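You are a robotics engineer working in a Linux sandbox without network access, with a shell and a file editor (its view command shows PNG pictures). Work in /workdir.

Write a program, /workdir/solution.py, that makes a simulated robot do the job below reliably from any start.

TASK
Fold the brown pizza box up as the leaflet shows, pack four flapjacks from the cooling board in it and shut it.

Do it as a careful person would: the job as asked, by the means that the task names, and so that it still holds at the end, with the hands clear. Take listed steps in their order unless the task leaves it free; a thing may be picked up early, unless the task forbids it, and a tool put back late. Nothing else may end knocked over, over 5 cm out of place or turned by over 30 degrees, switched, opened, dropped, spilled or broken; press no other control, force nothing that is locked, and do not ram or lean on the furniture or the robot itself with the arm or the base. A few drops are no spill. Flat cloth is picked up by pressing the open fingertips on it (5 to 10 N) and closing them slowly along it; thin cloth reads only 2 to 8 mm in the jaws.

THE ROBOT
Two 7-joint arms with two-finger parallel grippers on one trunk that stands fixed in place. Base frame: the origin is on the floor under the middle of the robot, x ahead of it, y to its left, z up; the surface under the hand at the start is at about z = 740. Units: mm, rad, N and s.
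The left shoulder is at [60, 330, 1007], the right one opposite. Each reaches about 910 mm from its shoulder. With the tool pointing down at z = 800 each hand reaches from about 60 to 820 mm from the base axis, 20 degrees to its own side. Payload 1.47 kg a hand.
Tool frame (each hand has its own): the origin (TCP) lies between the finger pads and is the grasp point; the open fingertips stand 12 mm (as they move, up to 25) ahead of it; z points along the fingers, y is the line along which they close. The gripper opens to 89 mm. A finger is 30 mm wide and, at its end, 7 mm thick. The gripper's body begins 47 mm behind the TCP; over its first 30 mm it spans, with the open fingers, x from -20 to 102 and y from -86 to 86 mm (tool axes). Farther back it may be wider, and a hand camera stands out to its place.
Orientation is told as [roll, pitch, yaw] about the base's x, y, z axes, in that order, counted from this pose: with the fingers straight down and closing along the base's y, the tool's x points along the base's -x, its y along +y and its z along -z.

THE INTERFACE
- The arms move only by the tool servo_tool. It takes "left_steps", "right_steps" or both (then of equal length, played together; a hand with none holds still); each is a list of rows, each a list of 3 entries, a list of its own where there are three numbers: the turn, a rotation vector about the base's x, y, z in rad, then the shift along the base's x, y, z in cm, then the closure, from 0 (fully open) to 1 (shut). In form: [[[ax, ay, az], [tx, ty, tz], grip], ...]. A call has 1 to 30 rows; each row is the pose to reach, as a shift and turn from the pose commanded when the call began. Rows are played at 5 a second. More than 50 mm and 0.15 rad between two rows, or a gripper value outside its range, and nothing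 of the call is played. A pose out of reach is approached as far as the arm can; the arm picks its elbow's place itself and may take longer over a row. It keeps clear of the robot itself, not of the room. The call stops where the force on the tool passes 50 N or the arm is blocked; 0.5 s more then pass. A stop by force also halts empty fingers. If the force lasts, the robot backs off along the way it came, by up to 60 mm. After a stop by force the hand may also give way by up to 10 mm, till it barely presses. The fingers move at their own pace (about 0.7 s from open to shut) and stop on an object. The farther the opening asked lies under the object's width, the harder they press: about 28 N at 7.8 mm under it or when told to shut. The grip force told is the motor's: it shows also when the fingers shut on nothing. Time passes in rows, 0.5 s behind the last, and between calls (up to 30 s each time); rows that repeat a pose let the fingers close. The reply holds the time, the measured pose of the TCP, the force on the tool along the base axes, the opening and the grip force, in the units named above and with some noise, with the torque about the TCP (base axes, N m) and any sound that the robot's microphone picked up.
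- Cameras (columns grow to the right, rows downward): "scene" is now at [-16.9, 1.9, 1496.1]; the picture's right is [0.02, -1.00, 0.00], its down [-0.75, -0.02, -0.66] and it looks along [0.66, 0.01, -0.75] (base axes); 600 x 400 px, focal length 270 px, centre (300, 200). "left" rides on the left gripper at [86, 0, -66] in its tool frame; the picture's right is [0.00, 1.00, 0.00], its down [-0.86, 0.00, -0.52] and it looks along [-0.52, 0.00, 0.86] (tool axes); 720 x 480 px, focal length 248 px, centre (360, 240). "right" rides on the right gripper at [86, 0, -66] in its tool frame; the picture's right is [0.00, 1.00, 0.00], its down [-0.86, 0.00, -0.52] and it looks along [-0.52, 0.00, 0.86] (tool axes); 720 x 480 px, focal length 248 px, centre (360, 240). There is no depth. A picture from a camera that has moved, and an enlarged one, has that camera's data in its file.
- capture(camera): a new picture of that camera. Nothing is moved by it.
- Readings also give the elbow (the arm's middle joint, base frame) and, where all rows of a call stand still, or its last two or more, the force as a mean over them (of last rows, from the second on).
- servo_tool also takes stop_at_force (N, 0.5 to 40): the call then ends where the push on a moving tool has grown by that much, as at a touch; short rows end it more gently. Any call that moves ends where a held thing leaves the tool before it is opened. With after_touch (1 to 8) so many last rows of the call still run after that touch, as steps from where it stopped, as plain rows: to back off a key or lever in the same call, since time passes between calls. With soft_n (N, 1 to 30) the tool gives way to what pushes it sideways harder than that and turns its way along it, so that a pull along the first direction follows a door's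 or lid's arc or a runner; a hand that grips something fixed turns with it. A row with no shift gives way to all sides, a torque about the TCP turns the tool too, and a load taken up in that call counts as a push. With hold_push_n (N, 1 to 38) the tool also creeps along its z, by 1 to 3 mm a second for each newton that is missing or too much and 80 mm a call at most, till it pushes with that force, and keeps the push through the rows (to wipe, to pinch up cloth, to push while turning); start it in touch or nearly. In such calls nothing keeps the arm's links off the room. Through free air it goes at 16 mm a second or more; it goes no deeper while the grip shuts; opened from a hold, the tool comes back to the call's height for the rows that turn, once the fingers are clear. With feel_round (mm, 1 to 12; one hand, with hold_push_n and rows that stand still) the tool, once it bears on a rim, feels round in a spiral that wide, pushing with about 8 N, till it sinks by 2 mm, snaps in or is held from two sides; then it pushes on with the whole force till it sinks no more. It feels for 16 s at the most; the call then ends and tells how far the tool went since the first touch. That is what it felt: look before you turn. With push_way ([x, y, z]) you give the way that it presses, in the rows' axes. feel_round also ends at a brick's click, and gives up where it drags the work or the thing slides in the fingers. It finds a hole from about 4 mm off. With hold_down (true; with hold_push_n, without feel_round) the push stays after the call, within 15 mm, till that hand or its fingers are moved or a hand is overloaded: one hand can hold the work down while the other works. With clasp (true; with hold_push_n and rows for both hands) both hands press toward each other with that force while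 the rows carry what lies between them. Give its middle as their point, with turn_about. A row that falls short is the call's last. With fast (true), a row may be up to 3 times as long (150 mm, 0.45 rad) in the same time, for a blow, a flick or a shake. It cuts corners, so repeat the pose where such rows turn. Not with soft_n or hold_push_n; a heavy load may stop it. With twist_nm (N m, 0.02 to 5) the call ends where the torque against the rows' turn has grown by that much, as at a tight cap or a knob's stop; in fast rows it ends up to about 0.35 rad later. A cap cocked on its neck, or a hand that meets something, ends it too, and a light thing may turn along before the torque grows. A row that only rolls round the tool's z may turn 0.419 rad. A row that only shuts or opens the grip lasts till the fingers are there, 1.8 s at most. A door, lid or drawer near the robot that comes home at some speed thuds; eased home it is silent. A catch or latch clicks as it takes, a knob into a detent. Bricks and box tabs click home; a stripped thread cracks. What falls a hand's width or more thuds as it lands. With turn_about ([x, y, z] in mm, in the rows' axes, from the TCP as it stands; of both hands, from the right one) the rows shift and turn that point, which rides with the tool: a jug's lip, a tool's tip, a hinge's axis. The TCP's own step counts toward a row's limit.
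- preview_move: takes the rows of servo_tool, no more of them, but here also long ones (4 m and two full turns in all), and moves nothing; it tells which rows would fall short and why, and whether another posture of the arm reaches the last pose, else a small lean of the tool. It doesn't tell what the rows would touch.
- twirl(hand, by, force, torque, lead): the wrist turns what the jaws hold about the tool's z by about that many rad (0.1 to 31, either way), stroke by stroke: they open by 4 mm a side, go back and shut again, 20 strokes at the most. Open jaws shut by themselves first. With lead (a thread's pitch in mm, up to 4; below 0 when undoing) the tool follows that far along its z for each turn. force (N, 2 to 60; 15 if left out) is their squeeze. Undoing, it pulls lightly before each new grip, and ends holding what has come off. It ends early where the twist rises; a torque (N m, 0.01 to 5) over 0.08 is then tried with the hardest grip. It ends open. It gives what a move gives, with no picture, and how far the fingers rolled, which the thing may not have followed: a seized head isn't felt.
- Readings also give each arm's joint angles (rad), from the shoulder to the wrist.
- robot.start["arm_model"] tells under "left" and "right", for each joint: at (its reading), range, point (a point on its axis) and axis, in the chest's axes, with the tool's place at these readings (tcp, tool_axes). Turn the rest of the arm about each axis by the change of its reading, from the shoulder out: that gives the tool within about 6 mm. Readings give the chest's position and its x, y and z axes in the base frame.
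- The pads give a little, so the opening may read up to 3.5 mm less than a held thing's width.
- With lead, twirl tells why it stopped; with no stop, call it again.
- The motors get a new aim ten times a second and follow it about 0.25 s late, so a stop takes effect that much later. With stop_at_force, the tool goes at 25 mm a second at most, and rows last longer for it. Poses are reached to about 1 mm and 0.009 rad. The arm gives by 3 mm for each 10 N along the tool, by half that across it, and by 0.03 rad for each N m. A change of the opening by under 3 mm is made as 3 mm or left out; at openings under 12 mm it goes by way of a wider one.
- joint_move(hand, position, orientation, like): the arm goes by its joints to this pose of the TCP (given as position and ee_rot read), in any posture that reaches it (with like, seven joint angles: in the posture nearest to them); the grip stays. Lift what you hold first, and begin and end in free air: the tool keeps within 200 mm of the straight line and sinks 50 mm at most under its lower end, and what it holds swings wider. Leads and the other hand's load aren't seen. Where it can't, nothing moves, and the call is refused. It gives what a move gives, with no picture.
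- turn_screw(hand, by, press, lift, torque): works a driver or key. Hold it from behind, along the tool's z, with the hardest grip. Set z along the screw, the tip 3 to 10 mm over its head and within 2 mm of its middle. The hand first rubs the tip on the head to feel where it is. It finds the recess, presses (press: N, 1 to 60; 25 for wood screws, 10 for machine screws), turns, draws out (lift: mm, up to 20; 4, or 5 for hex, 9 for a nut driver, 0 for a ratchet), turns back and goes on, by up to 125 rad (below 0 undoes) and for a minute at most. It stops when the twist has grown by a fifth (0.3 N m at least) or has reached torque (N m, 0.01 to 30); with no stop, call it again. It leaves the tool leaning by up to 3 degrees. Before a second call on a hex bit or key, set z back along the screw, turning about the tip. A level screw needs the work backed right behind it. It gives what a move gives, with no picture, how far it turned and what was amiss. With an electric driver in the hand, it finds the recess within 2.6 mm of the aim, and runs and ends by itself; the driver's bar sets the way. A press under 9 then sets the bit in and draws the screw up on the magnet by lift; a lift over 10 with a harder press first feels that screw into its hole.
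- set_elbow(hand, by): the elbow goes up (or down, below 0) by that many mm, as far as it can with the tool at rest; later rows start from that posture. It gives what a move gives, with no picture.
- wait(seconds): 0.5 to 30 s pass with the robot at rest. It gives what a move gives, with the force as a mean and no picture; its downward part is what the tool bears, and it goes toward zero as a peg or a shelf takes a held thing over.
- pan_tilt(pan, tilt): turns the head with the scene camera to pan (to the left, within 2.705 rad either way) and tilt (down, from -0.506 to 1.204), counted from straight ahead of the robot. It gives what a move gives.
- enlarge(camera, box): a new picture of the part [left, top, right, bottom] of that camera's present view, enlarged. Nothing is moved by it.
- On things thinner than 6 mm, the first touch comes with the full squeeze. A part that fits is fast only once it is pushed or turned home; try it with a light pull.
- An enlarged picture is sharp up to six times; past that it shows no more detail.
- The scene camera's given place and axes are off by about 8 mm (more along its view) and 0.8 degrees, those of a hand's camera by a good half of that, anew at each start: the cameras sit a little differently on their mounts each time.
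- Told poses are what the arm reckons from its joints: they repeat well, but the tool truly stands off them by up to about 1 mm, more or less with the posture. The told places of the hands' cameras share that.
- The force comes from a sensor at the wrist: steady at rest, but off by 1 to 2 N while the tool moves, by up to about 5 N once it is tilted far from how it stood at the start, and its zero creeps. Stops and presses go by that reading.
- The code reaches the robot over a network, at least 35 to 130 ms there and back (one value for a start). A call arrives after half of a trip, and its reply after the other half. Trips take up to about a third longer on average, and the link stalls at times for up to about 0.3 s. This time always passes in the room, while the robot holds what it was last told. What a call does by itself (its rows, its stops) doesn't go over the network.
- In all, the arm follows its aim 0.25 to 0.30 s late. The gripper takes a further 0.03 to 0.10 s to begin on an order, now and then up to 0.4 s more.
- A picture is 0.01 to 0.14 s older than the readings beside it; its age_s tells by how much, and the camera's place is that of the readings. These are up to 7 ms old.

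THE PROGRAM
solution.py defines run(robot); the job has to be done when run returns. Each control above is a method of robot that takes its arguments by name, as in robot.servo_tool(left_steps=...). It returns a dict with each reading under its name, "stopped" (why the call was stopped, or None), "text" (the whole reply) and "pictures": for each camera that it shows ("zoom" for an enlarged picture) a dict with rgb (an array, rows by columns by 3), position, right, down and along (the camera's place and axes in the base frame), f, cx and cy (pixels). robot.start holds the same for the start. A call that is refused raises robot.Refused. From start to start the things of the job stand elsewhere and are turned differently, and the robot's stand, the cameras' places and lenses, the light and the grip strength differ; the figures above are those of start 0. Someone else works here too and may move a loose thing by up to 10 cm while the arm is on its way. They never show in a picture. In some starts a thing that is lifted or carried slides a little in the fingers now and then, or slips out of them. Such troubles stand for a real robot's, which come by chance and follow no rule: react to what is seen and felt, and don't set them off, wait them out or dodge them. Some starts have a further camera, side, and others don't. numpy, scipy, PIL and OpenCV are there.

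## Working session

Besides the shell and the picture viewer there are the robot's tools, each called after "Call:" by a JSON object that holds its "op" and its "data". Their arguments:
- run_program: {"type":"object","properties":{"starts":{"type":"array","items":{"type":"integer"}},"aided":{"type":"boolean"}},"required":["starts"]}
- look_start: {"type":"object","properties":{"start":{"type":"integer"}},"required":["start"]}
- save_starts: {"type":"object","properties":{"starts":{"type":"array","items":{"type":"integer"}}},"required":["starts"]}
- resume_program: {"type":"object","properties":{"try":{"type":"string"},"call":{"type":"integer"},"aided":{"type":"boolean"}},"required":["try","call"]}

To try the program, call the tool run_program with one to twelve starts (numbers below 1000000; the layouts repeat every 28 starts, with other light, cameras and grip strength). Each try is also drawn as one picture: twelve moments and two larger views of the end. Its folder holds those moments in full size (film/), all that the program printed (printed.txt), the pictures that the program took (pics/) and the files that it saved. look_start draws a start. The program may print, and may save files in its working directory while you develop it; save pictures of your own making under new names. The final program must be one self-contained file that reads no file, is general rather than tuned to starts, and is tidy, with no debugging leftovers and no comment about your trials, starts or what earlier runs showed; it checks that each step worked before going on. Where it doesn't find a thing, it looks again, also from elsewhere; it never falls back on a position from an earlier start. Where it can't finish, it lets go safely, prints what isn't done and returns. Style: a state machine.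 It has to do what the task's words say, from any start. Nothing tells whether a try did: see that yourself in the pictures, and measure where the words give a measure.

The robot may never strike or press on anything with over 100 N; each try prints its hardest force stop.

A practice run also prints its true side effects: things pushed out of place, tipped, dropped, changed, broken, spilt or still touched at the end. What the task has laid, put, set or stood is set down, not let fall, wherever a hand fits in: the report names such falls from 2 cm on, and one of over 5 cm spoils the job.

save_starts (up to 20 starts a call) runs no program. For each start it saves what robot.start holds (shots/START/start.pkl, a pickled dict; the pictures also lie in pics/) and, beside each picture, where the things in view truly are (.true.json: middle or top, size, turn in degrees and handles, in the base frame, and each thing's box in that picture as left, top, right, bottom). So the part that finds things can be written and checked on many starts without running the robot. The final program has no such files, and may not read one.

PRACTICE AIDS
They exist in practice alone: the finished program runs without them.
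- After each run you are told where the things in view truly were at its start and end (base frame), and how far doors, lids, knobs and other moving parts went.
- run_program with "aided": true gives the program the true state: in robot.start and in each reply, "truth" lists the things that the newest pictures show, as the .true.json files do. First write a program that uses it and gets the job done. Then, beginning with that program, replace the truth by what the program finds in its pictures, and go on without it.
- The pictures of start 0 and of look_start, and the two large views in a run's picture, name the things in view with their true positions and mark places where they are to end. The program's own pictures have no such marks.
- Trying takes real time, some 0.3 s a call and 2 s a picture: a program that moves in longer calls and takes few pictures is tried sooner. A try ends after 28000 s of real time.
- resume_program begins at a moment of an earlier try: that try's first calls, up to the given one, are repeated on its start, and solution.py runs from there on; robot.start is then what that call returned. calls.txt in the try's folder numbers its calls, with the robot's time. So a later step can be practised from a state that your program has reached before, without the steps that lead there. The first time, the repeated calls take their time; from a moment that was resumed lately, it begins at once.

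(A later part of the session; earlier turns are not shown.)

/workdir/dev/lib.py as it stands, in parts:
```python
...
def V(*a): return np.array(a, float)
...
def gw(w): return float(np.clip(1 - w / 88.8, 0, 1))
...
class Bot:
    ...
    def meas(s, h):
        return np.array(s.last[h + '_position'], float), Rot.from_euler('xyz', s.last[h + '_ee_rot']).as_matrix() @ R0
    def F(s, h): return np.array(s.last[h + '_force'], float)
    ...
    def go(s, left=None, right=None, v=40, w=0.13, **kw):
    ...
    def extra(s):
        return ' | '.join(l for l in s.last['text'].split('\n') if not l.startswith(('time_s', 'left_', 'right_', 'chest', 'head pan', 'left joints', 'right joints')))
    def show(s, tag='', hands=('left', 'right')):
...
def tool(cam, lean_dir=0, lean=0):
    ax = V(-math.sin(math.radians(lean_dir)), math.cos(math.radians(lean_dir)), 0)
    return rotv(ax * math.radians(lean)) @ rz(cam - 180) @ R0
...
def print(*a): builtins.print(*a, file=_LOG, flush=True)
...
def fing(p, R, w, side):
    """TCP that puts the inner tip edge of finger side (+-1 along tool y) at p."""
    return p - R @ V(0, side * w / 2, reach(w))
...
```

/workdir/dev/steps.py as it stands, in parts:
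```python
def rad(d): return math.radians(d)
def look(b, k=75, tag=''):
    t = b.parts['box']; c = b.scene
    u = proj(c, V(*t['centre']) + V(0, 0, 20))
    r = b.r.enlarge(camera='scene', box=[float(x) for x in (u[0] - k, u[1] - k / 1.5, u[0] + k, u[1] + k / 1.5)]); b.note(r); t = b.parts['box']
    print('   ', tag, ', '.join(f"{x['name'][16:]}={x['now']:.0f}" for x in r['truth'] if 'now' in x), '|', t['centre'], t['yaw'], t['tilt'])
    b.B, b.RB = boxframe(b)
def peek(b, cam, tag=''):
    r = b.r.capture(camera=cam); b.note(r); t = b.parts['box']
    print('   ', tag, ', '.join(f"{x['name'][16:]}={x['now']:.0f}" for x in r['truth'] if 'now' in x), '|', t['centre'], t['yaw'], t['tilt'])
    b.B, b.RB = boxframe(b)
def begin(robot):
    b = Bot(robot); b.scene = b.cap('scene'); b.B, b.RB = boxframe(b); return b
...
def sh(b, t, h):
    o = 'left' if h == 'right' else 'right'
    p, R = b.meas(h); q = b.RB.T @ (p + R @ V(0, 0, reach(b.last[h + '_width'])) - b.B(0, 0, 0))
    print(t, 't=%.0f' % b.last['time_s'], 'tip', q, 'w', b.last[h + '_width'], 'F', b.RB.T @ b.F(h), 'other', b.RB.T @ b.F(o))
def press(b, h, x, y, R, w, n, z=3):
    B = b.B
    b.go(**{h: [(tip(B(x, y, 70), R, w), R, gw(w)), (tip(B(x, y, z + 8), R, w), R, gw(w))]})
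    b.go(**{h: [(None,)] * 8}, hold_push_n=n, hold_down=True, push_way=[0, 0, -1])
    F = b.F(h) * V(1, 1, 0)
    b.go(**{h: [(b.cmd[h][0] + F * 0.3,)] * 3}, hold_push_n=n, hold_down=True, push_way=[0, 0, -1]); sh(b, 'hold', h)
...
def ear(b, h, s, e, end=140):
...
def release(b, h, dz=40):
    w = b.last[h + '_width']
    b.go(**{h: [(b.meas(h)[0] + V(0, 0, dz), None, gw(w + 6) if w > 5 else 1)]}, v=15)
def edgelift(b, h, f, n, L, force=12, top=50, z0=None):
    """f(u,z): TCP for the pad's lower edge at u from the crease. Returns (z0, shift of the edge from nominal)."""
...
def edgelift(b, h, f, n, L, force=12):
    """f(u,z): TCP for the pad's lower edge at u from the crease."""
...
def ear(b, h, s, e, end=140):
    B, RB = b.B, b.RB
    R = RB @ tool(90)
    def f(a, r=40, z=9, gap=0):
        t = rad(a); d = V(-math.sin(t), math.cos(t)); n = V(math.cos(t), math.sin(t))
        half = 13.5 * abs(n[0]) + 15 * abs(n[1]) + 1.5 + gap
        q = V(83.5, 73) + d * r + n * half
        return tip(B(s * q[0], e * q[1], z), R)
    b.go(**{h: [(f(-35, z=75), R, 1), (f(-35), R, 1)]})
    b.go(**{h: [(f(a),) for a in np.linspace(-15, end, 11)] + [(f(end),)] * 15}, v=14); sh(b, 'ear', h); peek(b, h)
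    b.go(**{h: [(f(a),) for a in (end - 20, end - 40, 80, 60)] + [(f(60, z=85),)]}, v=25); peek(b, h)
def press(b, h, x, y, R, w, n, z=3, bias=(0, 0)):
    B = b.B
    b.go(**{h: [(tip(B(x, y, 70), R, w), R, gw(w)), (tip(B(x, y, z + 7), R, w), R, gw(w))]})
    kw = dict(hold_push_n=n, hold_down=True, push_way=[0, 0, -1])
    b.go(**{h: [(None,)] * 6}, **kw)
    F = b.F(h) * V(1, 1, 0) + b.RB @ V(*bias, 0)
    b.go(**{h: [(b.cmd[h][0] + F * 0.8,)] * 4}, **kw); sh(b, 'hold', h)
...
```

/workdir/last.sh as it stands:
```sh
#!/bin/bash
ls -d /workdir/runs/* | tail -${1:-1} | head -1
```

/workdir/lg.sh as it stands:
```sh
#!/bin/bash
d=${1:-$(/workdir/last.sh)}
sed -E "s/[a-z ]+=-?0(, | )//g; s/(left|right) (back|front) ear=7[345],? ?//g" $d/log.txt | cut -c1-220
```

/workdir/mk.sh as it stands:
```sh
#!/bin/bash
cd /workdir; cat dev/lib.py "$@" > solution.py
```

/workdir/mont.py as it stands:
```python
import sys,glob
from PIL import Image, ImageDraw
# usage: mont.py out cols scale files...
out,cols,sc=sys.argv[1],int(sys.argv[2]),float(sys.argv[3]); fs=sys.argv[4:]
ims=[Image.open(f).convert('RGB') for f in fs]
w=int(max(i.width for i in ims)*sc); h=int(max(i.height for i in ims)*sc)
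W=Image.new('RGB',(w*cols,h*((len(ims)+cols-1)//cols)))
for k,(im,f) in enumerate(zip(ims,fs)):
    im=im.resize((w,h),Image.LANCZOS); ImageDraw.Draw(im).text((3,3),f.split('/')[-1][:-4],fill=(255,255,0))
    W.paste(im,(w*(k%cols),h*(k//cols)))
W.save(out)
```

View /workdir/pics/z.png

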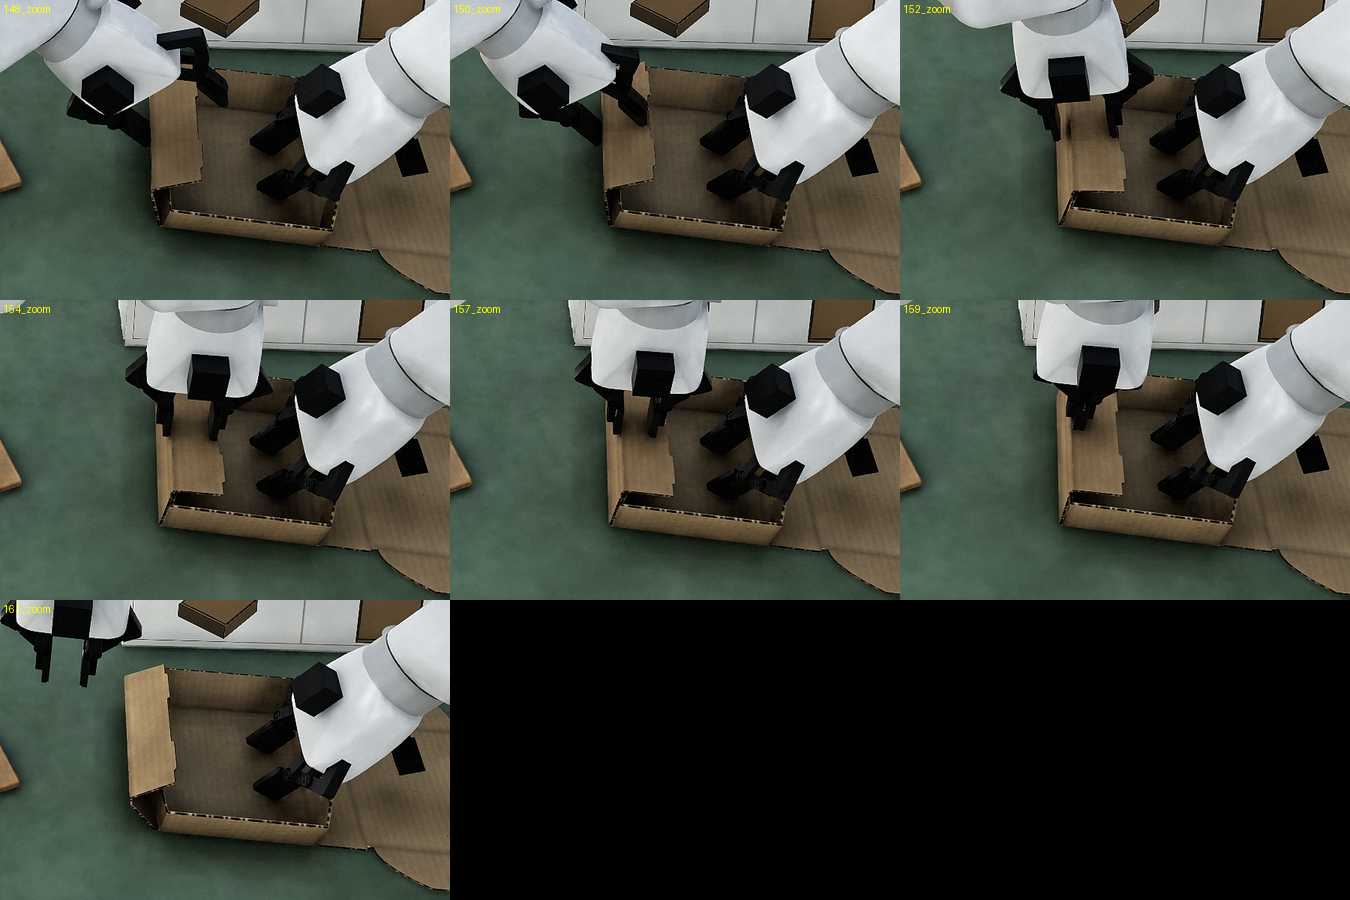

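```bash
cd /workdir; cat dev/e3.py | tail -30; cut -c1-200 runs/013_start15/log.txt | tail -60
```

```text
def run(robot):
    b = Bot(robot)
    angs(b, ('right side',))
    B, RB = boxframe(b)
    Rr = RB @ tool(90, 0, 0)
    K = ('right side',)
    f = lambda x, z: B(x, 35, z + 24.5)
    def sh(t):
        print(t, RB.T @ (b.meas('right')[0] - f(0, 0)), 'F', RB.T @ b.F('right'), 'L', RB.T @ b.F('left'), b.extra())
    b.go(right=[(b.cmd['right'][0] + V(0, 0, 40),), (f(125, 70), Rr, 1), (f(125, 70),), (f(125, 32),)])
    def arc(th, r=36):
        t = math.radians(th)
        return f(81.5 + r * math.cos(t) + 7 + 1.5 * math.sin(t), 1.5 + r * math.sin(t) - 1.5 * math.cos(t))
    for T in (1, 5, 10, 15, 30, 30, 60, 120):
        b.go(right=[(arc(t),) for t in list(range(70, 131, 10)) + [134]], v=6); sh(130); angs(b, K + ('right front ear',))
        while T > 0:
            b.last = robot.wait(seconds=min(T, 30)); T -= 30
        sh('wait')
        b.go(right=[(arc(t),) for t in range(130, 59, -10)], v=8); angs(b, K)
    b.last = robot.wait(seconds=30); angs(b, K)
    b.last = robot.wait(seconds=30); angs(b, K)
       {'right side': 65.8} [595.0, -183.0, 741.0] -179.0 0
130 [66.6  0.2 29.6] F [2.9 0.1 0.8] L [-2.3 -2.3 31.7] 
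       {'right side': 129.8} [595.0, -183.0, 741.0] -179.0 0
wait [66.6  0.5 29.8] F [1.8 0.4 1.1] L [-2.2 -2.2 31.5] 
wait [66.6  0.6 29.8] F [1.5 1.5 1.2] L [-1.9 -2.  31.5] 
back [107.9   0.1  31.4] F [0.4 0.3 0.3] L [-1.9 -2.  31.7] 
       {'right side': 77.1} [595.0, -184.0, 741.0] -179.0 0
150 [59.4  0.4 23.7] F [7.4 0.7 7.6] L [-2.5 -1.6 31.4] 
       {'right side': 141.3} [595.0, -184.0, 741.0] -179.0 0
back [107.4   0.1  32. ] F [0.4 0.4 0. ] L [-2.  -2.1 31.8] 
       {'right side': 80.0} [595.0, -184.0, 741.0] -179.0 0
165 [56.2  0.2 19.1] F [12.9  2.8 17.8] L [-2.9 -1.1 30.6] 
       {'right side': 148.6} [595.0, -184.0, 741.0] -179.0 0
back [105.    0.2  33.1] F [0.3 0.4 0.2] L [-2.1 -2.1 31.9] 
       {'right side': 84.1} [595.0, -184.0, 741.0] -179.0 0
175 [52.7  0.3 13.1] F [ 9.8  2.1 16.4] L [-2.6 -1.3 31. ] 
       {'right side': 160.2} [595.0, -184.0, 741.0] -179.0 0
back [104.5  -0.   33.5] F [0.1 0.4 0.1] L [-2.6 -1.6 31.5] 
       {'right side': 88.8} [595.0, -184.0, 741.0] -179.0 0
185 [52.4 -0.  11.9] F [14.5  3.6 28.2] L [-3.7 -0.6 30.4] 
       {'right side': 161.5} [595.0, -184.0, 741.0] -179.0 0
back [104.8   0.7  33. ] F [ 0.5  0.1 -0.3] L [-2.1 -1.9 32. ] 
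       {'right side': 92.4} [595.0, -184.0, 741.0] -179.0 0
```

```bash
cd /workdir; ls runs/013_start15/pics | tail -8; tail -22 runs/013_start15/solution.py; for f in runs/013_start15/pics/*.json; do echo $f; head -c 300 $f; echo; done | tail -4
```

```text
100_scene.json
100_scene.png
102_scene.json
102_scene.png
103_zoom.json
103_zoom.png
105_scene.json
105_scene.png
        F = b.F(h) * V(1, 1, 0)
        b.go(**{h: [(b.cmd[h][0] + F * 0.3,)] * 3}, hold_push_n=n, hold_down=True, push_way=[0, 0, -1]); b.show('hold', [h])
def run(robot):
    b = Bot(robot)
    angs(b, ('right side',))
    B, RB = boxframe(b)
    Rr = RB @ tool(90, 0, 0)
    K = ('right side',)
    f = lambda x, z: B(x, 35, z + 24.5)
    def sh(t):
        print(t, RB.T @ (b.meas('right')[0] - f(0, 0)), 'F', RB.T @ b.F('right'), 'L', RB.T @ b.F('left'), b.extra())
    b.go(right=[(b.cmd['right'][0] + V(0, 0, 40),), (f(125, 70), Rr, 1), (f(125, 70),), (f(125, 32),)])
    def arc(th, r=36):
        t = math.radians(th)
        return f(81.5 + r * math.cos(t) + 7 + 1.5 * math.sin(t), 1.5 + r * math.sin(t) - 1.5 * math.cos(t))
    b.go(right=[(arc(t),) for t in range(70, 131, 10)], v=4); sh(130); angs(b, K)
    for k in range(2):
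        b.last = robot.wait(seconds=20); sh('wait')
    b.go(right=[(arc(t),) for t in range(130, 59, -10)], v=4); sh('back'); angs(b, K)
    for top in (150, 165, 175, 185):
        b.go(right=[(arc(t),) for t in list(range(70, top, 10)) + [top]], v=4); sh(top); angs(b, K, zoom=70)
        b.go(right=[(arc(t),) for t in range(top, 59, -10)], v=8); sh('back'); angs(b, K)
runs/013_start15/pics/103_zoom.json
{"position": [-13.3, 14.9, 1507.0], "right": [0.1585, -0.9874, 0.0005], "down": [-0.6542, -0.1054, -0.7489], "along": [0.7395, 0.1184, -0.6626], "f": 1251.4, "cx": -97.7, "cy": -47.1, "age_s": 0.031}
runs/013_start15/pics/105_scene.json
{"position": [-12.2, 14.8, 1507.0], "right": [0.1586, -0.9873, 0.0002], "down": [-0.6548, -0.1053, -0.7485], "along": [0.739, 0.1185, -0.6632], "f": 292.0, "cx": 300.0, "cy": 200.0, "age_s": 0.034}
```

View /workdir/runs/013_start15/film.png

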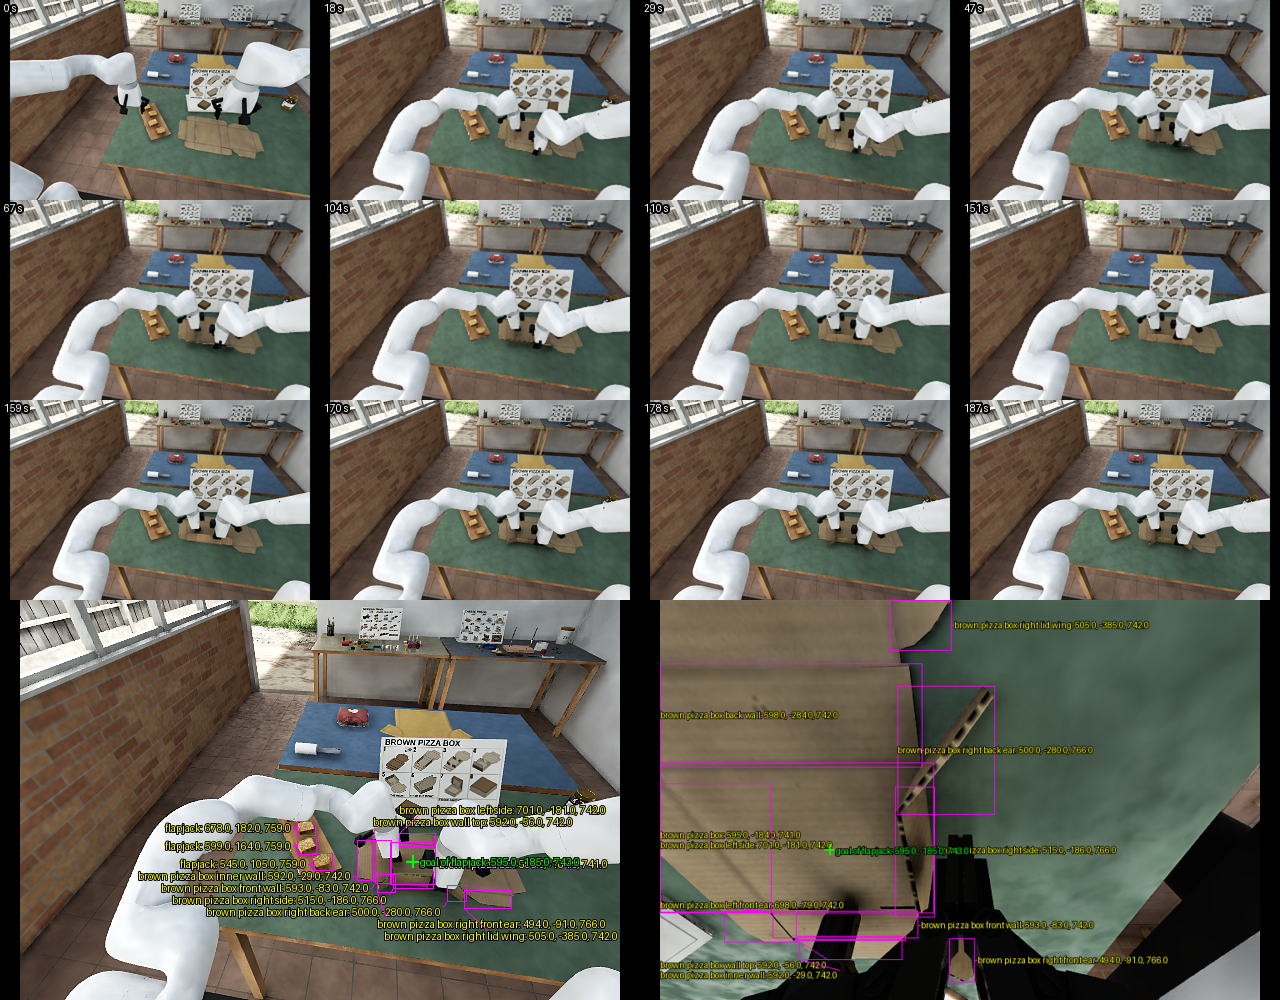

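```bash
cd /workdir; cat > dev/e8.py <<'EOF'
def run(robot):
    b = begin(robot)
    B, RB = b.B, b.RB
    h = 'left'
    sd = -np.sign(tool(180, -90, 3)[1, 1]); z0 = -1.2
    off = np.zeros(3)
    def g(A, lam, w):
        R = RB @ tool(180, -90, lam); return fing(B(0, A[0], z0 + A[1]), R, w, sd) + off, R, gw(w)
    b.go(left=[g((-135, 40), 45, 88.8), g((-110, 35), 45, 88.8)], v=30)
    b.go(left=[g((-88, 35), 50, 88.8), (None,)], v=8); sh(b, '75', h); look(b)
    def roll(al, fw=74):
        k = np.interp(al, [-80, -40], [1, 0]); t = rad(al); fw = rad(fw)
        d = V(-math.cos(fw), math.sin(fw)); n = V(math.sin(fw), math.cos(fw)); O = V(-76.5, 1.5)
        P = O + d * (55 - 3 * k) + n * 6 * k + 38 * V(math.cos(t), math.sin(t)) + 1.5 * V(-math.sin(t), math.cos(t))
        A = O + d * np.interp(al, [-70, 20], [14, 35]) - 1.5 * n; d = P - A
        return g(A, math.degrees(math.atan2(d[1], d[0])), np.linalg.norm(d))
    b.go(left=[g((-88, 35), 52, 75), g((-88, 35), 52, 60), roll(28), (None,)], v=8); sh(b, 25, h)
    for als in (((15, 74), (0, 74)), ((-12, 74), (-25, 74)), ((-35, 76), (-45, 78)), ((-55, 82), (-65, 86))):
        b.go(left=[roll(*a) for a in als] + [(None,)], v=5, w=0.08); sh(b, als[-1], h); look(b)
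        off += 0.7 * (roll(*als[-1])[0] - off - b.meas(h)[0]); print('off', RB.T @ off)
    b.go(left=[g((-75, 12), 0, 0)] * 6, v=5); sh(b, 'shut', h); print(b.extra()); look(b)
    off *= 0
    b.go(left=[(None, None, gw(30))] * 3 + [g((-88, 10), 0, 30), g((-88, 90), 0, 30), g((-200, 120), 0, 30)], v=25); sh(b, 'off', h); look(b)
EOF
./mk.sh dev/steps.py dev/e8.py
```

```text
(no output)
```

Call:
{"op": "resume_program", "data": {"try": "026_start15", "call": 112, "aided": true}}

```text
start 15: the program ran to its end; ended at 223 s after 17 calls; force stops 2, the hardest at 56 N; side effects: bake box is still touched; picture: runs/028_start15/film.png
truly, at the start (base frame, mm): brown pizza box middle [583.0, -182.0, 741.0], turned 177.0 degrees; flapjack middle [599.0, 164.0, 759.0], turned 126.0 degrees; brown pizza box inside top [583.0, -184.0, 743.0], turned 177.0 degrees; flapjack middle [733.0, 242.0, 759.0], turned 123.0 degrees; flapjack middle [545.0, 105.0, 759.0], turned 119.0 degrees; flapjack middle [678.0, 182.0, 759.0], turned 116.0 degrees; cooling board middle [639.0, 174.0, 745.0], turned 120.0 degrees; brown pizza box right side middle [477.0, -177.0, 741.0], turned to -0.0 degrees (shut 90.0, open 0.0); brown pizza box right back ear middle [473.0, -277.0, 741.0], turned to 0.0 degrees (shut 90.0, open 0.0); brown pizza box right front ear middle [483.0, -75.0, 741.0], turned to -0.0 degrees (shut 90.0, open 0.0); brown pizza box back wall middle [578.0, -283.0, 741.0], turned to -0.0 degrees (shut 90.0, open 0.0); brown pizza box inner wall middle [591.0, -28.0, 741.0], turned to 0.0 degrees (shut 90.0, open 0.0); brown pizza box right lid wing middle [478.0, -377.0, 741.0], turned to 0.0 degrees (shut 90.0, open 0.0); brown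 pizza box front wall middle [588.0, -82.0, 741.0], turned to -0.0 degrees (shut 90.0, open 0.0); brown pizza box wall top middle [589.0, -54.0, 741.0], turned to -0.0 degrees (shut 90.0, open 0.0); brown pizza box lid middle [573.0, -379.0, 741.0], turned to 0.0 degrees (shut 90.0, open 0.0)
truly, at the end (base frame, mm): brown pizza box middle [594.0, -180.0, 741.0], turned -179.0 degrees; flapjack middle [599.0, 164.0, 759.0], turned 126.0 degrees; brown pizza box inside top [594.0, -182.0, 743.0], turned -179.0 degrees; flapjack middle [733.0, 242.0, 759.0], turned 123.0 degrees; flapjack middle [545.0, 105.0, 759.0], turned 119.0 degrees; flapjack middle [678.0, 182.0, 759.0], turned 116.0 degrees; brown pizza box back wall middle [596.0, -281.0, 741.0], turned to 0.0 degrees (shut 90.0, open 0.0); brown pizza box right back ear middle [534.0, -262.0, 771.0], turned to 73.9 degrees (shut 90.0, open 0.0); brown pizza box left back ear middle [659.0, -259.0, 772.0], turned to 73.5 degrees (shut 90.0, open 0.0); brown pizza box right side middle [507.0, -182.0, 765.0], turned to 77.0 degrees (shut 90.0, open 0.0); brown pizza box left side middle [682.0, -178.0, 765.0], turned to 74.0 degrees (shut 90.0, open 0.0); brown pizza box inner wall middle [592.0, -90.0, 801.0], turned to 72.5 degrees (shut 90.0, open 0.0); brown pizza box wall top middle [592.0, -73.0, 783.0], turned to 14.6 degrees (shut 90.0, open 0.0); brown pizza box front wall middle [592.0, -89.0, 761.0], turned to 52.8 degrees (shut 90.0, open 0.0); brown pizza box right front ear middle [533.0, -102.0, 771.0], turned to 77.9 degrees (shut 90.0, open 0.0); brown pizza box left front ear middle [653.0, -98.0, 772.0], turned to 75.8 degrees (shut 90.0, open 0.0)
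truly, parts that move: brown pizza box right side turns from 90 (shut) to 0 (open) degrees: -0 at the start, -0 to 80.7 on the way, 77 at the end; brown pizza box right back ear turns from 90 (shut) to 0 (open) degrees: 0 at the start, 0 to 74.1 on the way, 73.9 at the end; brown pizza box right front ear turns from 90 (shut) to 0 (open) degrees: -0 at the start, -0 to 107.4 on the way, 77.9 at the end; brown pizza box back wall turns from 90 (shut) to 0 (open) degrees: -0 at the start, -0 to -0 on the way, 0 at the end; brown pizza box inner wall turns from 90 (shut) to 0 (open) degrees: 0 at the start, 0 to 84.1 on the way, 72.5 at the end; brown pizza box right lid wing turns from 90 (shut) to 0 (open) degrees: 0 at the start, 0 to 0 on the way, 0 at the end; brown pizza box front wall turns from 90 (shut) to 0 (open) degrees: -0 at the start, -0 to 92.8 on the way, 52.8 at the end; brown pizza box wall top turns from 90 (shut) to 0 (open) degrees: -0 at the start, -0 to 14.6 on the way, 14.6 at the end
```

```bash
cd /workdir; d=$(./last.sh); ./lg.sh; python3 mont.py pics/z.png 3 0.75 $d/pics/*zoom.png; tail -1 $d/calls.txt
```

```text
75 t=205 tip [ -1.2 -60.2  68.6] w 88.9 F [-0.  -2.2  0. ] other [ 1.2  3.1 36.1]
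     inner wall=70, wall top=14, front wall=70,left front ear=82, right front ear=83, right side=74, left side=70 | [594.0, -175.0, 741.0] -180.0 0
25 t=207 tip [ -1.2 -74.2  53.8] w 48.8 F [-0.4 -1.4  0.3] other [ 1.7  3.7 36. ]
(0, 74) t=208 tip [ -1.1 -66.9  51.2] w 42.9 F [ 0.1  1.6 10.1] other [ 1.2  3.2 35.5]
     wall top=13, inner wall=69, front wall=82,left front ear=96, right front ear=92, right side=73, left side=71 | [594.0, -175.0, 741.0] -180.0 0
off [ 0.6 -2.  -6.4]
(-25, 74) t=210 tip [ -1.6 -61.3  49.3] w 35.6 F [ 0.4  7.3 24.5] other [ 0.9  3.  35.3]
     wall top=8, inner wall=75, front wall=92,left front ear=111, right front ear=106, right side=76, left side=74 | [594.0, -175.0, 741.0] -180.0 0
off [  1.5  -8.1 -18.8]
  stopped: stopped in row 6 (left hand): the arm was blocked; the commanded pose is now the measured one
(-45, 78) t=213 tip [ -2.2 -63.6  47.6] w 26.8 F [ 2.5 -5.6  5.5] other [ 2.   3.4 35.2]
     wall top=11, inner wall=83, front wall=93,left front ear=116, right front ear=107, right side=80, left side=81 | [594.0, -175.0, 741.0] -180.0 0
off [  2.8 -12.  -34.9]
  stopped: stopped in row 10 (left hand): the force on the tool passed its limit at 53 N (the readings are from after the stop); the commanded pose is now the measured one
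(-65, 86) t=216 tip [ -4.1 -62.7  49.1] w 22.0 F [ 1.  -2.7  4.5] other [-1.1  1.1  3.1]
     wall top=14, inner wall=82, front wall=92,left front ear=116, right front ear=101, right side=81, left side=82 | [595.0, -178.0, 741.0] 180.0 0
off [  5.3 -13.7 -56. ]
  stopped: stopped in row 9 (left hand): the force on the tool passed its limit at 56 N (the readings are from after the stop); the commanded pose is now the measured one
shut t=218 tip [ -6.1 -67.9  52.6] w 10.8 F [-0.9 -3.   3.6] other [0.6 0.7 2.1]
stops so far: 3, the hardest at 56 N | stopped in row 9 (left hand): the force on the tool passed its limit at 56 N (the readings are from after the stop); the commanded pose is now the measured one
     wall top=14, inner wall=84, front wall=91, left front ear=108, right front ear=95, right side=80, left side=82 | [597.0, -181.0, 741.0] 179.0 0
   stops so far: 3, the hardest at 56 N
off t=223 tip [   8.4 -189.1  114.3] w 29.7 F [-0.1 -0.  -0.4] other [ 0.4 -1.1  3.1]
right side=77, left side=74, inner wall=72, wall top=15, front wall=53, right front ear=78, left front ear=76 | [594.0, -180.0, 741.0] -179.0 0
129 222.8 s enlarge
```

View /workdir/pics/z.png

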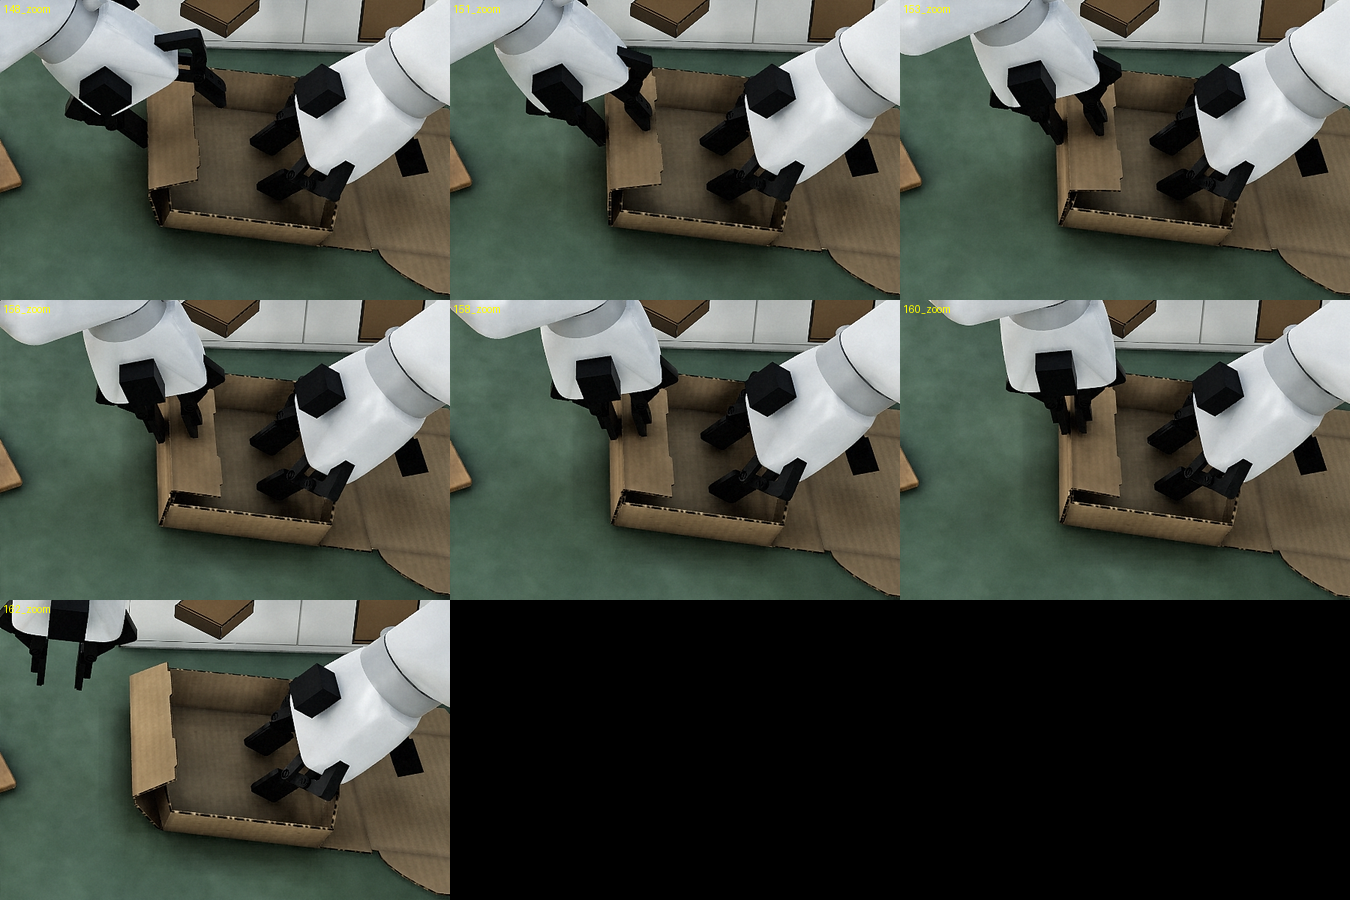

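```bash
cd /workdir; cat >> dev/steps.py <<'EOF'
def side(b, s, peak=150):
    B, RB = b.B, b.RB
    R = RB @ tool(90, 90 - 90 * s, 3); W = 88.8
    sd = s * np.sign((RB.T @ R)[0, 1]); n = RB @ V(s, 0, 0)
    f = lambda u, z: fing(B(s * (81.5 + u), 35, z), R, W, sd); f.R = R
    z0 = edgelift(b, 'right', f, n, 48.5)
    peek(b, 'right'); B, RB = b.B, b.RB
    def arc(th, r=39):
        t = rad(th); return f(r * math.cos(t) + 1.5 * math.sin(t), z0 + 1.5 + r * math.sin(t) - 1.5 * math.cos(t))
    P = [(f(14, z0 + 33),), (f(1.5, z0 + 37),)] + [(arc(t),) for t in (105, 120, 135, peak)]
    b.go(right=P + [P[-1]], v=6); sh(b, 'over', 'right'); peek(b, 'right')
    off = arc(peak - 3) - b.meas('right')[0]
    b.go(right=[(arc(peak) + off,)] * 26, v=6); sh(b, 'over', 'right'); peek(b, 'right')
    b.go(right=[(arc(120, 45),), (f(-5, 60),), (f(10, 75),)], v=15); peek(b, 'right')
def front_crease(b):
    B, RB = b.B, b.RB
    h = 'left'
    R = RB @ tool(180, -90, 3); W = 88.8
    sd = -np.sign((RB.T @ R)[1, 1]); n = RB @ V(0, -1, 0)
    f = lambda u, z: fing(B(0, -128 - u, z), R, W, sd); f.R = R
    z0 = edgelift(b, h, f, n, 49.5, force=12, crack=40, top=55)
    P = [(f(14, z0 + 35),), (f(1.5, z0 + 37),)]
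    for th in (105, 120, 135):
        t = rad(th)
        P.append((f(36 * math.cos(t) + 1.5 * math.sin(t), z0 + 4 + 36 * math.sin(t) - 1.5 * math.cos(t)),))
    b.go(left=P + [P[-1]] * 10, v=6); sh(b, 'over', h)
    b.go(left=[(f(0, z0 + 42),), (f(30, z0 + 35),), (f(30, z0 + 1),)], v=12); peek(b, h)
    return z0
def front_up(b, z0):
    B, RB = b.B, b.RB; h = 'left'
    sd = -np.sign(tool(180, -90, 3)[1, 1])
    def g(A, lam, w):
        R = RB @ tool(180, -90, lam); return fing(B(0, A[0], z0 + A[1]), R, w, sd), R, gw(w)
    arc = [g((-76.5 - 45 * math.cos(rad(t)), 2 + 45 * math.sin(rad(t))), 3, 88.8) for t in (0, 10, 20, 30, 40)]
    b.go(left=[g((-134, 1), 3, 88.8)] + arc, v=6); peek(b, h); B, RB = b.B, b.RB
    b.go(left=[g((-110, 33), 12, 88.8), g((-100, 34), 25, 88.8), g((-90, 35), 40, 88.8), g((-84, 35), 50, 88.8), (None,)], v=12); sh(b, '80', h); look(b)
EOF
cat > dev/e6.py <<'EOF'
def run(robot):
    b = begin(robot)
    Rl = b.RB @ tool(-90, -90, 20)
    press(b, 'left', -15, -50, Rl, 50, 36, bias=(4, 0))
    peek(b, 'right')
    side(b, 1)
    release(b, 'left')
    press(b, 'left', 15, -50, Rl, 50, 36, bias=(-4, 0))
    peek(b, 'right')
    side(b, -1)
    ear(b, 'right', -1, 1, 150)
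    ear(b, 'right', 1, 1, 150)
    release(b, 'left', 60)
    press(b, 'left', 0, -165, b.RB @ tool(-90, -90, 30), 50, 15)
    peek(b, 'right')
    ear(b, 'right', 1, -1, 150)
    ear(b, 'right', -1, -1, 150)
    release(b, 'left', 60)
    b.go(left=[(b.B(0, -200, 150), b.RB @ tool(180))])
    press(b, 'right', 0, 30, b.RB @ tool(90, 90, 30), 50, 36, bias=(0, -3))
    peek(b, 'left')
    z0 = front_crease(b); print(z0)
    front_up(b, z0)
EOF
sed -i 's/b.go(\*\*{h: \[(f(-35, z=75), R, 1), (f(-35), R, 1)\]})/b.go(**{h: [(f(-45, z=75), R, 1), (f(-45), R, 1)]})/; s/ + \[(f(end),)\] \* 15}, v=14); sh(b, .ear., h); peek(b, h)/ + [(f(end),)] * 15}, v=14)/' dev/steps.py
./mk.sh dev/steps.py dev/e6.py
```

```text
(no output)
```

Call:
{"op": "resume_program", "data": {"try": "016_start15", "call": 3, "aided": true}}

```text
start 15: the program ran to its end; ended at 163 s after 80 calls; force stops 1, the hardest at 50 N; side effects: bake box is still touched; bake box front is still touched; picture: runs/029_start15/film.png
truly, at the start (base frame, mm): brown pizza box middle [583.0, -182.0, 741.0], turned 177.0 degrees; flapjack middle [599.0, 164.0, 759.0], turned 126.0 degrees; brown pizza box inside top [583.0, -184.0, 743.0], turned 177.0 degrees; flapjack middle [733.0, 242.0, 759.0], turned 123.0 degrees; flapjack middle [545.0, 105.0, 759.0], turned 119.0 degrees; flapjack middle [678.0, 182.0, 759.0], turned 116.0 degrees; cooling board middle [639.0, 174.0, 745.0], turned 120.0 degrees; brown pizza box right side middle [477.0, -177.0, 741.0], turned to -0.0 degrees (shut 90.0, open 0.0); brown pizza box right back ear middle [473.0, -277.0, 741.0], turned to 0.0 degrees (shut 90.0, open 0.0); brown pizza box right front ear middle [483.0, -75.0, 741.0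], turned to -0.0 degrees (shut 90.0, open 0.0); brown pizza box back wall middle [578.0, -283.0, 741.0], turned to -0.0 degrees (shut 90.0, open 0.0); brown pizza box inner wall middle [591.0, -28.0, 741.0], turned to 0.0 degrees (shut 90.0, open 0.0); brown pizza box right lid wing middle [478.0, -377.0, 741.0], turned to 0.0 degrees (shut 90.0, open 0.0); brown pizza box front wall middle [588.0, -82.0, 741.0], turned to -0.0 degrees (shut 90.0, open 0.0); brown pizza box wall top middle [589.0, -54.0, 741.0], turned to -0.0 degrees (shut 90.0, open 0.0); brown pizza box lid middle [573.0, -379.0, 741.0], turned to 0.0 degrees (shut 90.0, open 0.0)
truly, at the end (base frame, mm): brown pizza box middle [587.0, -182.0, 741.0], turned 178.0 degrees; flapjack middle [599.0, 164.0, 759.0], turned 126.0 degrees; brown pizza box inside top [587.0, -184.0, 743.0], turned 178.0 degrees; flapjack middle [733.0, 242.0, 759.0], turned 123.0 degrees; flapjack middle [545.0, 105.0, 759.0], turned 119.0 degrees; flapjack middle [678.0, 182.0, 759.0], turned 116.0 degrees; brown pizza box inner wall middle [589.0, -109.0, 810.0], turned to 64.4 degrees (shut 90.0, open 0.0); brown pizza box wall top middle [590.0, -92.0, 791.0], turned to 1.5 degrees (shut 90.0, open 0.0); brown pizza box front wall middle [589.0, -99.0, 765.0], turned to 74.2 degrees (shut 90.0, open 0.0); brown pizza box back wall middle [584.0, -283.0, 742.0], turned to 0.0 degrees (shut 90.0, open 0.0); brown pizza box right back ear middle [525.0, -258.0, 770.0], turned to 81.2 degrees (shut 90.0, open 0.0); brown pizza box left back ear middle [645.0, -261.0, 770.0], turned to 80.9 degrees (shut 90.0, open 0.0); brown pizza box left front ear middle [647.0, -108.0, 771.0], turned to 85.5 degrees (shut 90.0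, open 0.0); brown pizza box right front ear middle [533.0, -105.0, 770.0], turned to 86.1 degrees (shut 90.0, open 0.0); brown pizza box right side middle [501.0, -179.0, 765.0], turned to 80.5 degrees (shut 90.0, open 0.0); brown pizza box left side middle [673.0, -185.0, 765.0], turned to 78.6 degrees (shut 90.0, open 0.0)
truly, parts that move: brown pizza box right side turns from 90 (shut) to 0 (open) degrees: -0 at the start, -0 to 144.7 on the way, 80.5 at the end; brown pizza box right back ear turns from 90 (shut) to 0 (open) degrees: 0 at the start, -23.8 to 144.6 on the way, 81.2 at the end; brown pizza box right front ear turns from 90 (shut) to 0 (open) degrees: -0 at the start, -23.8 to 143.8 on the way, 86.1 at the end; brown pizza box back wall turns from 90 (shut) to 0 (open) degrees: -0 at the start, -0 to -0 on the way, 0 at the end; brown pizza box inner wall turns from 90 (shut) to 0 (open) degrees: 0 at the start, 0 to 118.7 on the way, 64.4 at the end; brown pizza box right lid wing turns from 90 (shut) to 0 (open) degrees: 0 at the start, 0 to 0 on the way, 0 at the end; brown pizza box front wall turns from 90 (shut) to 0 (open) degrees: -0 at the start, -0.1 to 74.2 on the way, 74.2 at the end; brown pizza box wall top turns from 90 (shut) to 0 (open) degrees: -0 at the start, -0 to 14.2 on the way, 1.5 at the end
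```

```bash
cd /workdir; sed -i 's/; s.(left|right).*g" /" /' lg.sh; d=$(./last.sh); ./lg.sh; python3 mont.py pics/z.png 3 1 $d/pics/*zoom.png; tail -7 $d/calls.txt
```

```text
hold t=18 tip [-14.3 -48.4   6.1] w 52.8 F [ 3.3 -1.1 36. ] other [0.2 0.1 0.1]
| [584.0, -183.0, 741.0] 177.0 0
preload u=38.9 at [45.6 -0.4] t=24 tip [83.  35.8  1.9] w 89.1 F [11.7  1.6  0.1] other [ 0.5  0.2 34.5]
cracked t=27 tip [75.7 36.2 22.8] w 89.1 F [13.1  2.8  1.9] other [-0.1  0.4 34.3]
shift -3.2880273807235314
     right side=8,| [587.0, -183.0, 741.0] 178.0 0
lifted t=32 tip [63.8 33.5 32.8] w 89.1 F [7.5 0.3 3.9] other [-0.1 -0.3 35.6]
     right side=56,| [588.0, -183.0, 741.0] 178.0 0
over t=35 tip [ 7.5 35.1 26.6] w 89.1 F [8.5 1.5 7.2] other [-0.5 -0.  35.4]
right side=142,right back ear=-14, right front ear=-14,| [588.0, -183.0, 741.0] 178.0 0
over t=41 tip [ 6.1 34.8 25. ] w 89.1 F [ 8.6 -0.1  5.3] other [-0.7  0.2 35.3]
right side=145,right back ear=-24, right front ear=-24,| [588.0, -183.0, 741.0] 178.0 0
right side=84, right back ear=-9,right front ear=-9,| [588.0, -183.0, 741.0] 178.0 0
hold t=50 tip [ 18.  -54.    6.1] w 52.4 F [ 4.8 -2.7 35. ] other [ 0.3  0.1 -0.2]
right side=84, right front ear=-9,right back ear=-9,| [588.0, -182.0, 741.0] 179.0 0
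preload u=38.9 at [43.5  4.7] t=56 tip [-80.7  37.5   7. ] w 89.1 F [-10.9   1.7  -0.3] other [ 4.5 -1.4 35.1]
cracked t=59 tip [-72.3  38.1  28. ] w 89.1 F [-8.6  2.6  1.9] other [ 4.7 -1.4 35.1]
shift -3.9630183132034302
     left side=13,right front ear=-9, right side=84,| [586.0, -183.0, 741.0] 178.0 0
lifted t=64 tip [-60.4  32.   33.4] w 88.9 F [-3.8 -1.3 -0.2] other [ 4.4 -1.2 35.1]
left side=60,right front ear=-9, right side=84,right back ear=-9 | [586.0, -183.0, 741.0] 178.0 0
over t=67 tip [-7.9 35.5 28.6] w 89.1 F [-3.9  0.2  6.1] other [ 4.4 -0.8 34.7]
left side=137,right front ear=-9, left back ear=-4, right side=84, left front ear=-4,right back ear=-9 | [586.0, -183.0, 741.0] 178.0 0
over t=73 tip [-5.6 35.4 26.3] w 89.1 F [-3.1  0.8  7.8] other [ 4.5 -0.9 34.7]
left side=142,right front ear=-9, left back ear=-15, right side=84, left front ear=-15,right back ear=-9 | [586.0, -183.0, 741.0] 178.0 0
right front ear=-9, left side=82, right side=84,left back ear=-1, left front ear=-1,right back ear=-9 | [586.0, -183.0, 741.0] 178.0 0
right front ear=-9, left back ear=81, right side=84,left front ear=-1, left side=81,| [586.0, -183.0, 741.0] 178.0 0
right front ear=-9, right back ear=81, right side=82,left front ear=-1, left side=81,| [587.0, -183.0, 741.0] 178.0 0
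  stopped: stopped in row 5 (left hand): the force on the tool passed its limit at 50 N (the readings are from after the stop); the commanded pose is now the measured one
  (left) stopped in row 6 (left hand): the held thing left the tool; the commanded pose is now the measured one
   stops so far: 1, the hardest at 50 N
   stops so far: 1, the hardest at 50 N
hold t=104 tip [   0.8 -170.5    8.6] w 51.3 F [-1.5 -0.3 14.3] other [0.5 0.7 0. ]
right back ear=81, left front ear=-1, right front ear=-9,right side=82, left back ear=81 | [584.0, -179.0, 742.0] 179.0 0
   stops so far: 1, the hardest at 50 N
   stops so far: 1, the hardest at 50 N
   stops so far: 1, the hardest at 50 N
right front ear=81, left front ear=-1, right side=83, left side=81, right back ear=81, left back ear=81 | [584.0, -179.0, 742.0] 179.0 0
   stops so far: 1, the hardest at 50 N
   stops so far: 1, the hardest at 50 N
   stops so far: 1, the hardest at 50 N
left front ear=80, right front ear=81, left side=81, right side=83, left back ear=81, right back ear=81 | [584.0, -179.0, 742.0] 179.0 0
   stops so far: 1, the hardest at 50 N
   stops so far: 1, the hardest at 50 N
   stops so far: 1, the hardest at 50 N
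   stops so far: 1, the hardest at 50 N
   stops so far: 1, the hardest at 50 N
hold t=137 tip [ 0.5 29.3  9.4] w 52.4 F [ 3.2  1.4 37. ] other [-0.2 -0.2 -0.3]
right back ear=81, left back ear=81, right side=83, left side=81, right front ear=81, left front ear=80,| [584.0, -178.0, 741.0] 179.0 0
   stops so far: 1, the hardest at 50 N
   stops so far: 1, the hardest at 50 N
preload u=39.9 at [48.2 -2.4] t=142 tip [  -1.3 -132.1   -0.1] w 89.1 F [  2.5 -10.8   0.6] other [ 2.9  2.3 36.6]
   stops so far: 1, the hardest at 50 N
cracked t=145 tip [  -3.1 -124.3   24. ] w 89.1 F [  3.3 -16.    5.2] other [ 2.2  2.8 36.2]
shift -1.8869279920234767
   stops so far: 1, the hardest at 50 N
inner wall=2,right back ear=81, left back ear=81, right front ear=81, left front ear=80, right side=83, left side=81 | [585.0, -180.0, 741.0] 179.0 0
   stops so far: 1, the hardest at 50 N
lifted t=150 tip [  -1.4 -110.6   39.4] w 89.1 F [  3.  -10.9  11. ] other [ 1.7  3.4 35.9]
   stops so far: 1, the hardest at 50 N
over t=154 tip [  0.5 -63.9  30.5] w 88.9 F [ 0.3 -3.3  1. ] other [ 1.9  3.6 36.5]
   stops so far: 1, the hardest at 50 N
     wall top=1, front wall=1, inner wall=64,right back ear=81, right front ear=81, left back ear=81, left front ear=80, right side=83, left side=81 | [586.0, -181.0, 741.0] 179.0 0
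-1.906722688143418
   stops so far: 1, the hardest at 50 N
     inner wall=73, front wall=37, wall top=4, left front ear=80, right front ear=81,right back ear=81, left back ear=81, right side=83, left side=81 | [587.0, -182.0, 741.0] 178.0 0
   stops so far: 1, the hardest at 50 N
80 t=163 tip [ -1.  -57.6  67.7] w 88.9 F [-1.3 -3.4 -1.8] other [ 1.4  4.5 36.3]
     inner wall=64, wall top=2, front wall=74,right back ear=81, left back ear=81, left front ear=86, right front ear=86, right side=80, left side=79 | [587.0, -182.0, 741.0] 178.0 0
77 154.3 s servo_tool
78 156.8 s servo_tool
79 156.8 s capture
80 160.6 s servo_tool
81 160.7 s capture
82 163.3 s servo_tool
83 163.3 s enlarge
```

```bash
cd /workdir; sed -i "s/'right joints')))/'right joints', 'stops so far')))/" dev/lib.py; cat >> dev/steps.py <<'EOF'
def sync(b, h):
    p, R = b.meas(h); d = p - b.cmd[h][0]
    if np.linalg.norm(d) > 2: print('sync', h, d)
    b.cmd[h][0] = p
def release(b, h, dz=40):
    w = b.last[h + '_width']
    b.go(**{h: [(b.meas(h)[0] + V(0, 0, dz), None, gw(w + 6) if w > 5 else 1), (None,)]}, v=15); sync(b, h)
EOF
cat > dev/e8.py <<'EOF'
def run(robot):
    b = begin(robot)
    h = 'left'; z0 = -1.9
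    front_up(b, z0)
    B, RB = b.B, b.RB
    sd = -np.sign(tool(180, -90, 3)[1, 1])
    off = np.zeros(3)
    def g(A, lam, w):
        R = RB @ tool(180, -90, lam); return fing(B(0, A[0], z0 + A[1]), R, w, sd) + off, R, gw(w)
    def roll(al, fw=85):
        k = np.interp(al, [-80, -40], [1, 0]); t = rad(al); fw = rad(fw)
        d = V(-math.cos(fw), math.sin(fw)); n = V(math.sin(fw), math.cos(fw)); O = V(-76.5, 1.5)
        P = O + d * (55 - 3 * k) + n * 6 * k + 38 * V(math.cos(t), math.sin(t)) + 1.5 * V(-math.sin(t), math.cos(t))
        A = O + d * np.interp(al, [-70, 20], [14, 35]) - 1.5 * n; d = P - A
        return g(A, math.degrees(math.atan2(d[1], d[0])), np.linalg.norm(d))
    b.go(left=[g((-80, 35), 50, 75), g((-80, 35), 48, 60), roll(25), (None,)], v=8); sh(b, 25, h); look(b)
    for als in (((10,), (0,)), ((-10,), (-20,)), ((-30,), (-40,)), ((-50,), (-60,)), ((-70,),)):
        b.go(left=[roll(*a) for a in als] + [(None,)], v=5, w=0.08); sh(b, als[-1], h); look(b)
        if b.F(h)[2] > 25: return
        off[:] = roll(*als[-1])[0] - b.meas(h)[0]; off *= 0.7; print('off', RB.T @ off)
    b.go(left=[g((-75, 12), 0, 0)] * 6, v=5); sh(b, 'shut', h); print(b.extra()); look(b)
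    off *= 0
    b.go(left=[(None, None, gw(30))] * 3 + [g((-88, 10), 0, 30), g((-88, 90), 0, 30), g((-200, 120), 0, 30)], v=25); sh(b, 'off', h); look(b)
EOF
./mk.sh dev/steps.py dev/e8.py
```

```text
(no output)
```

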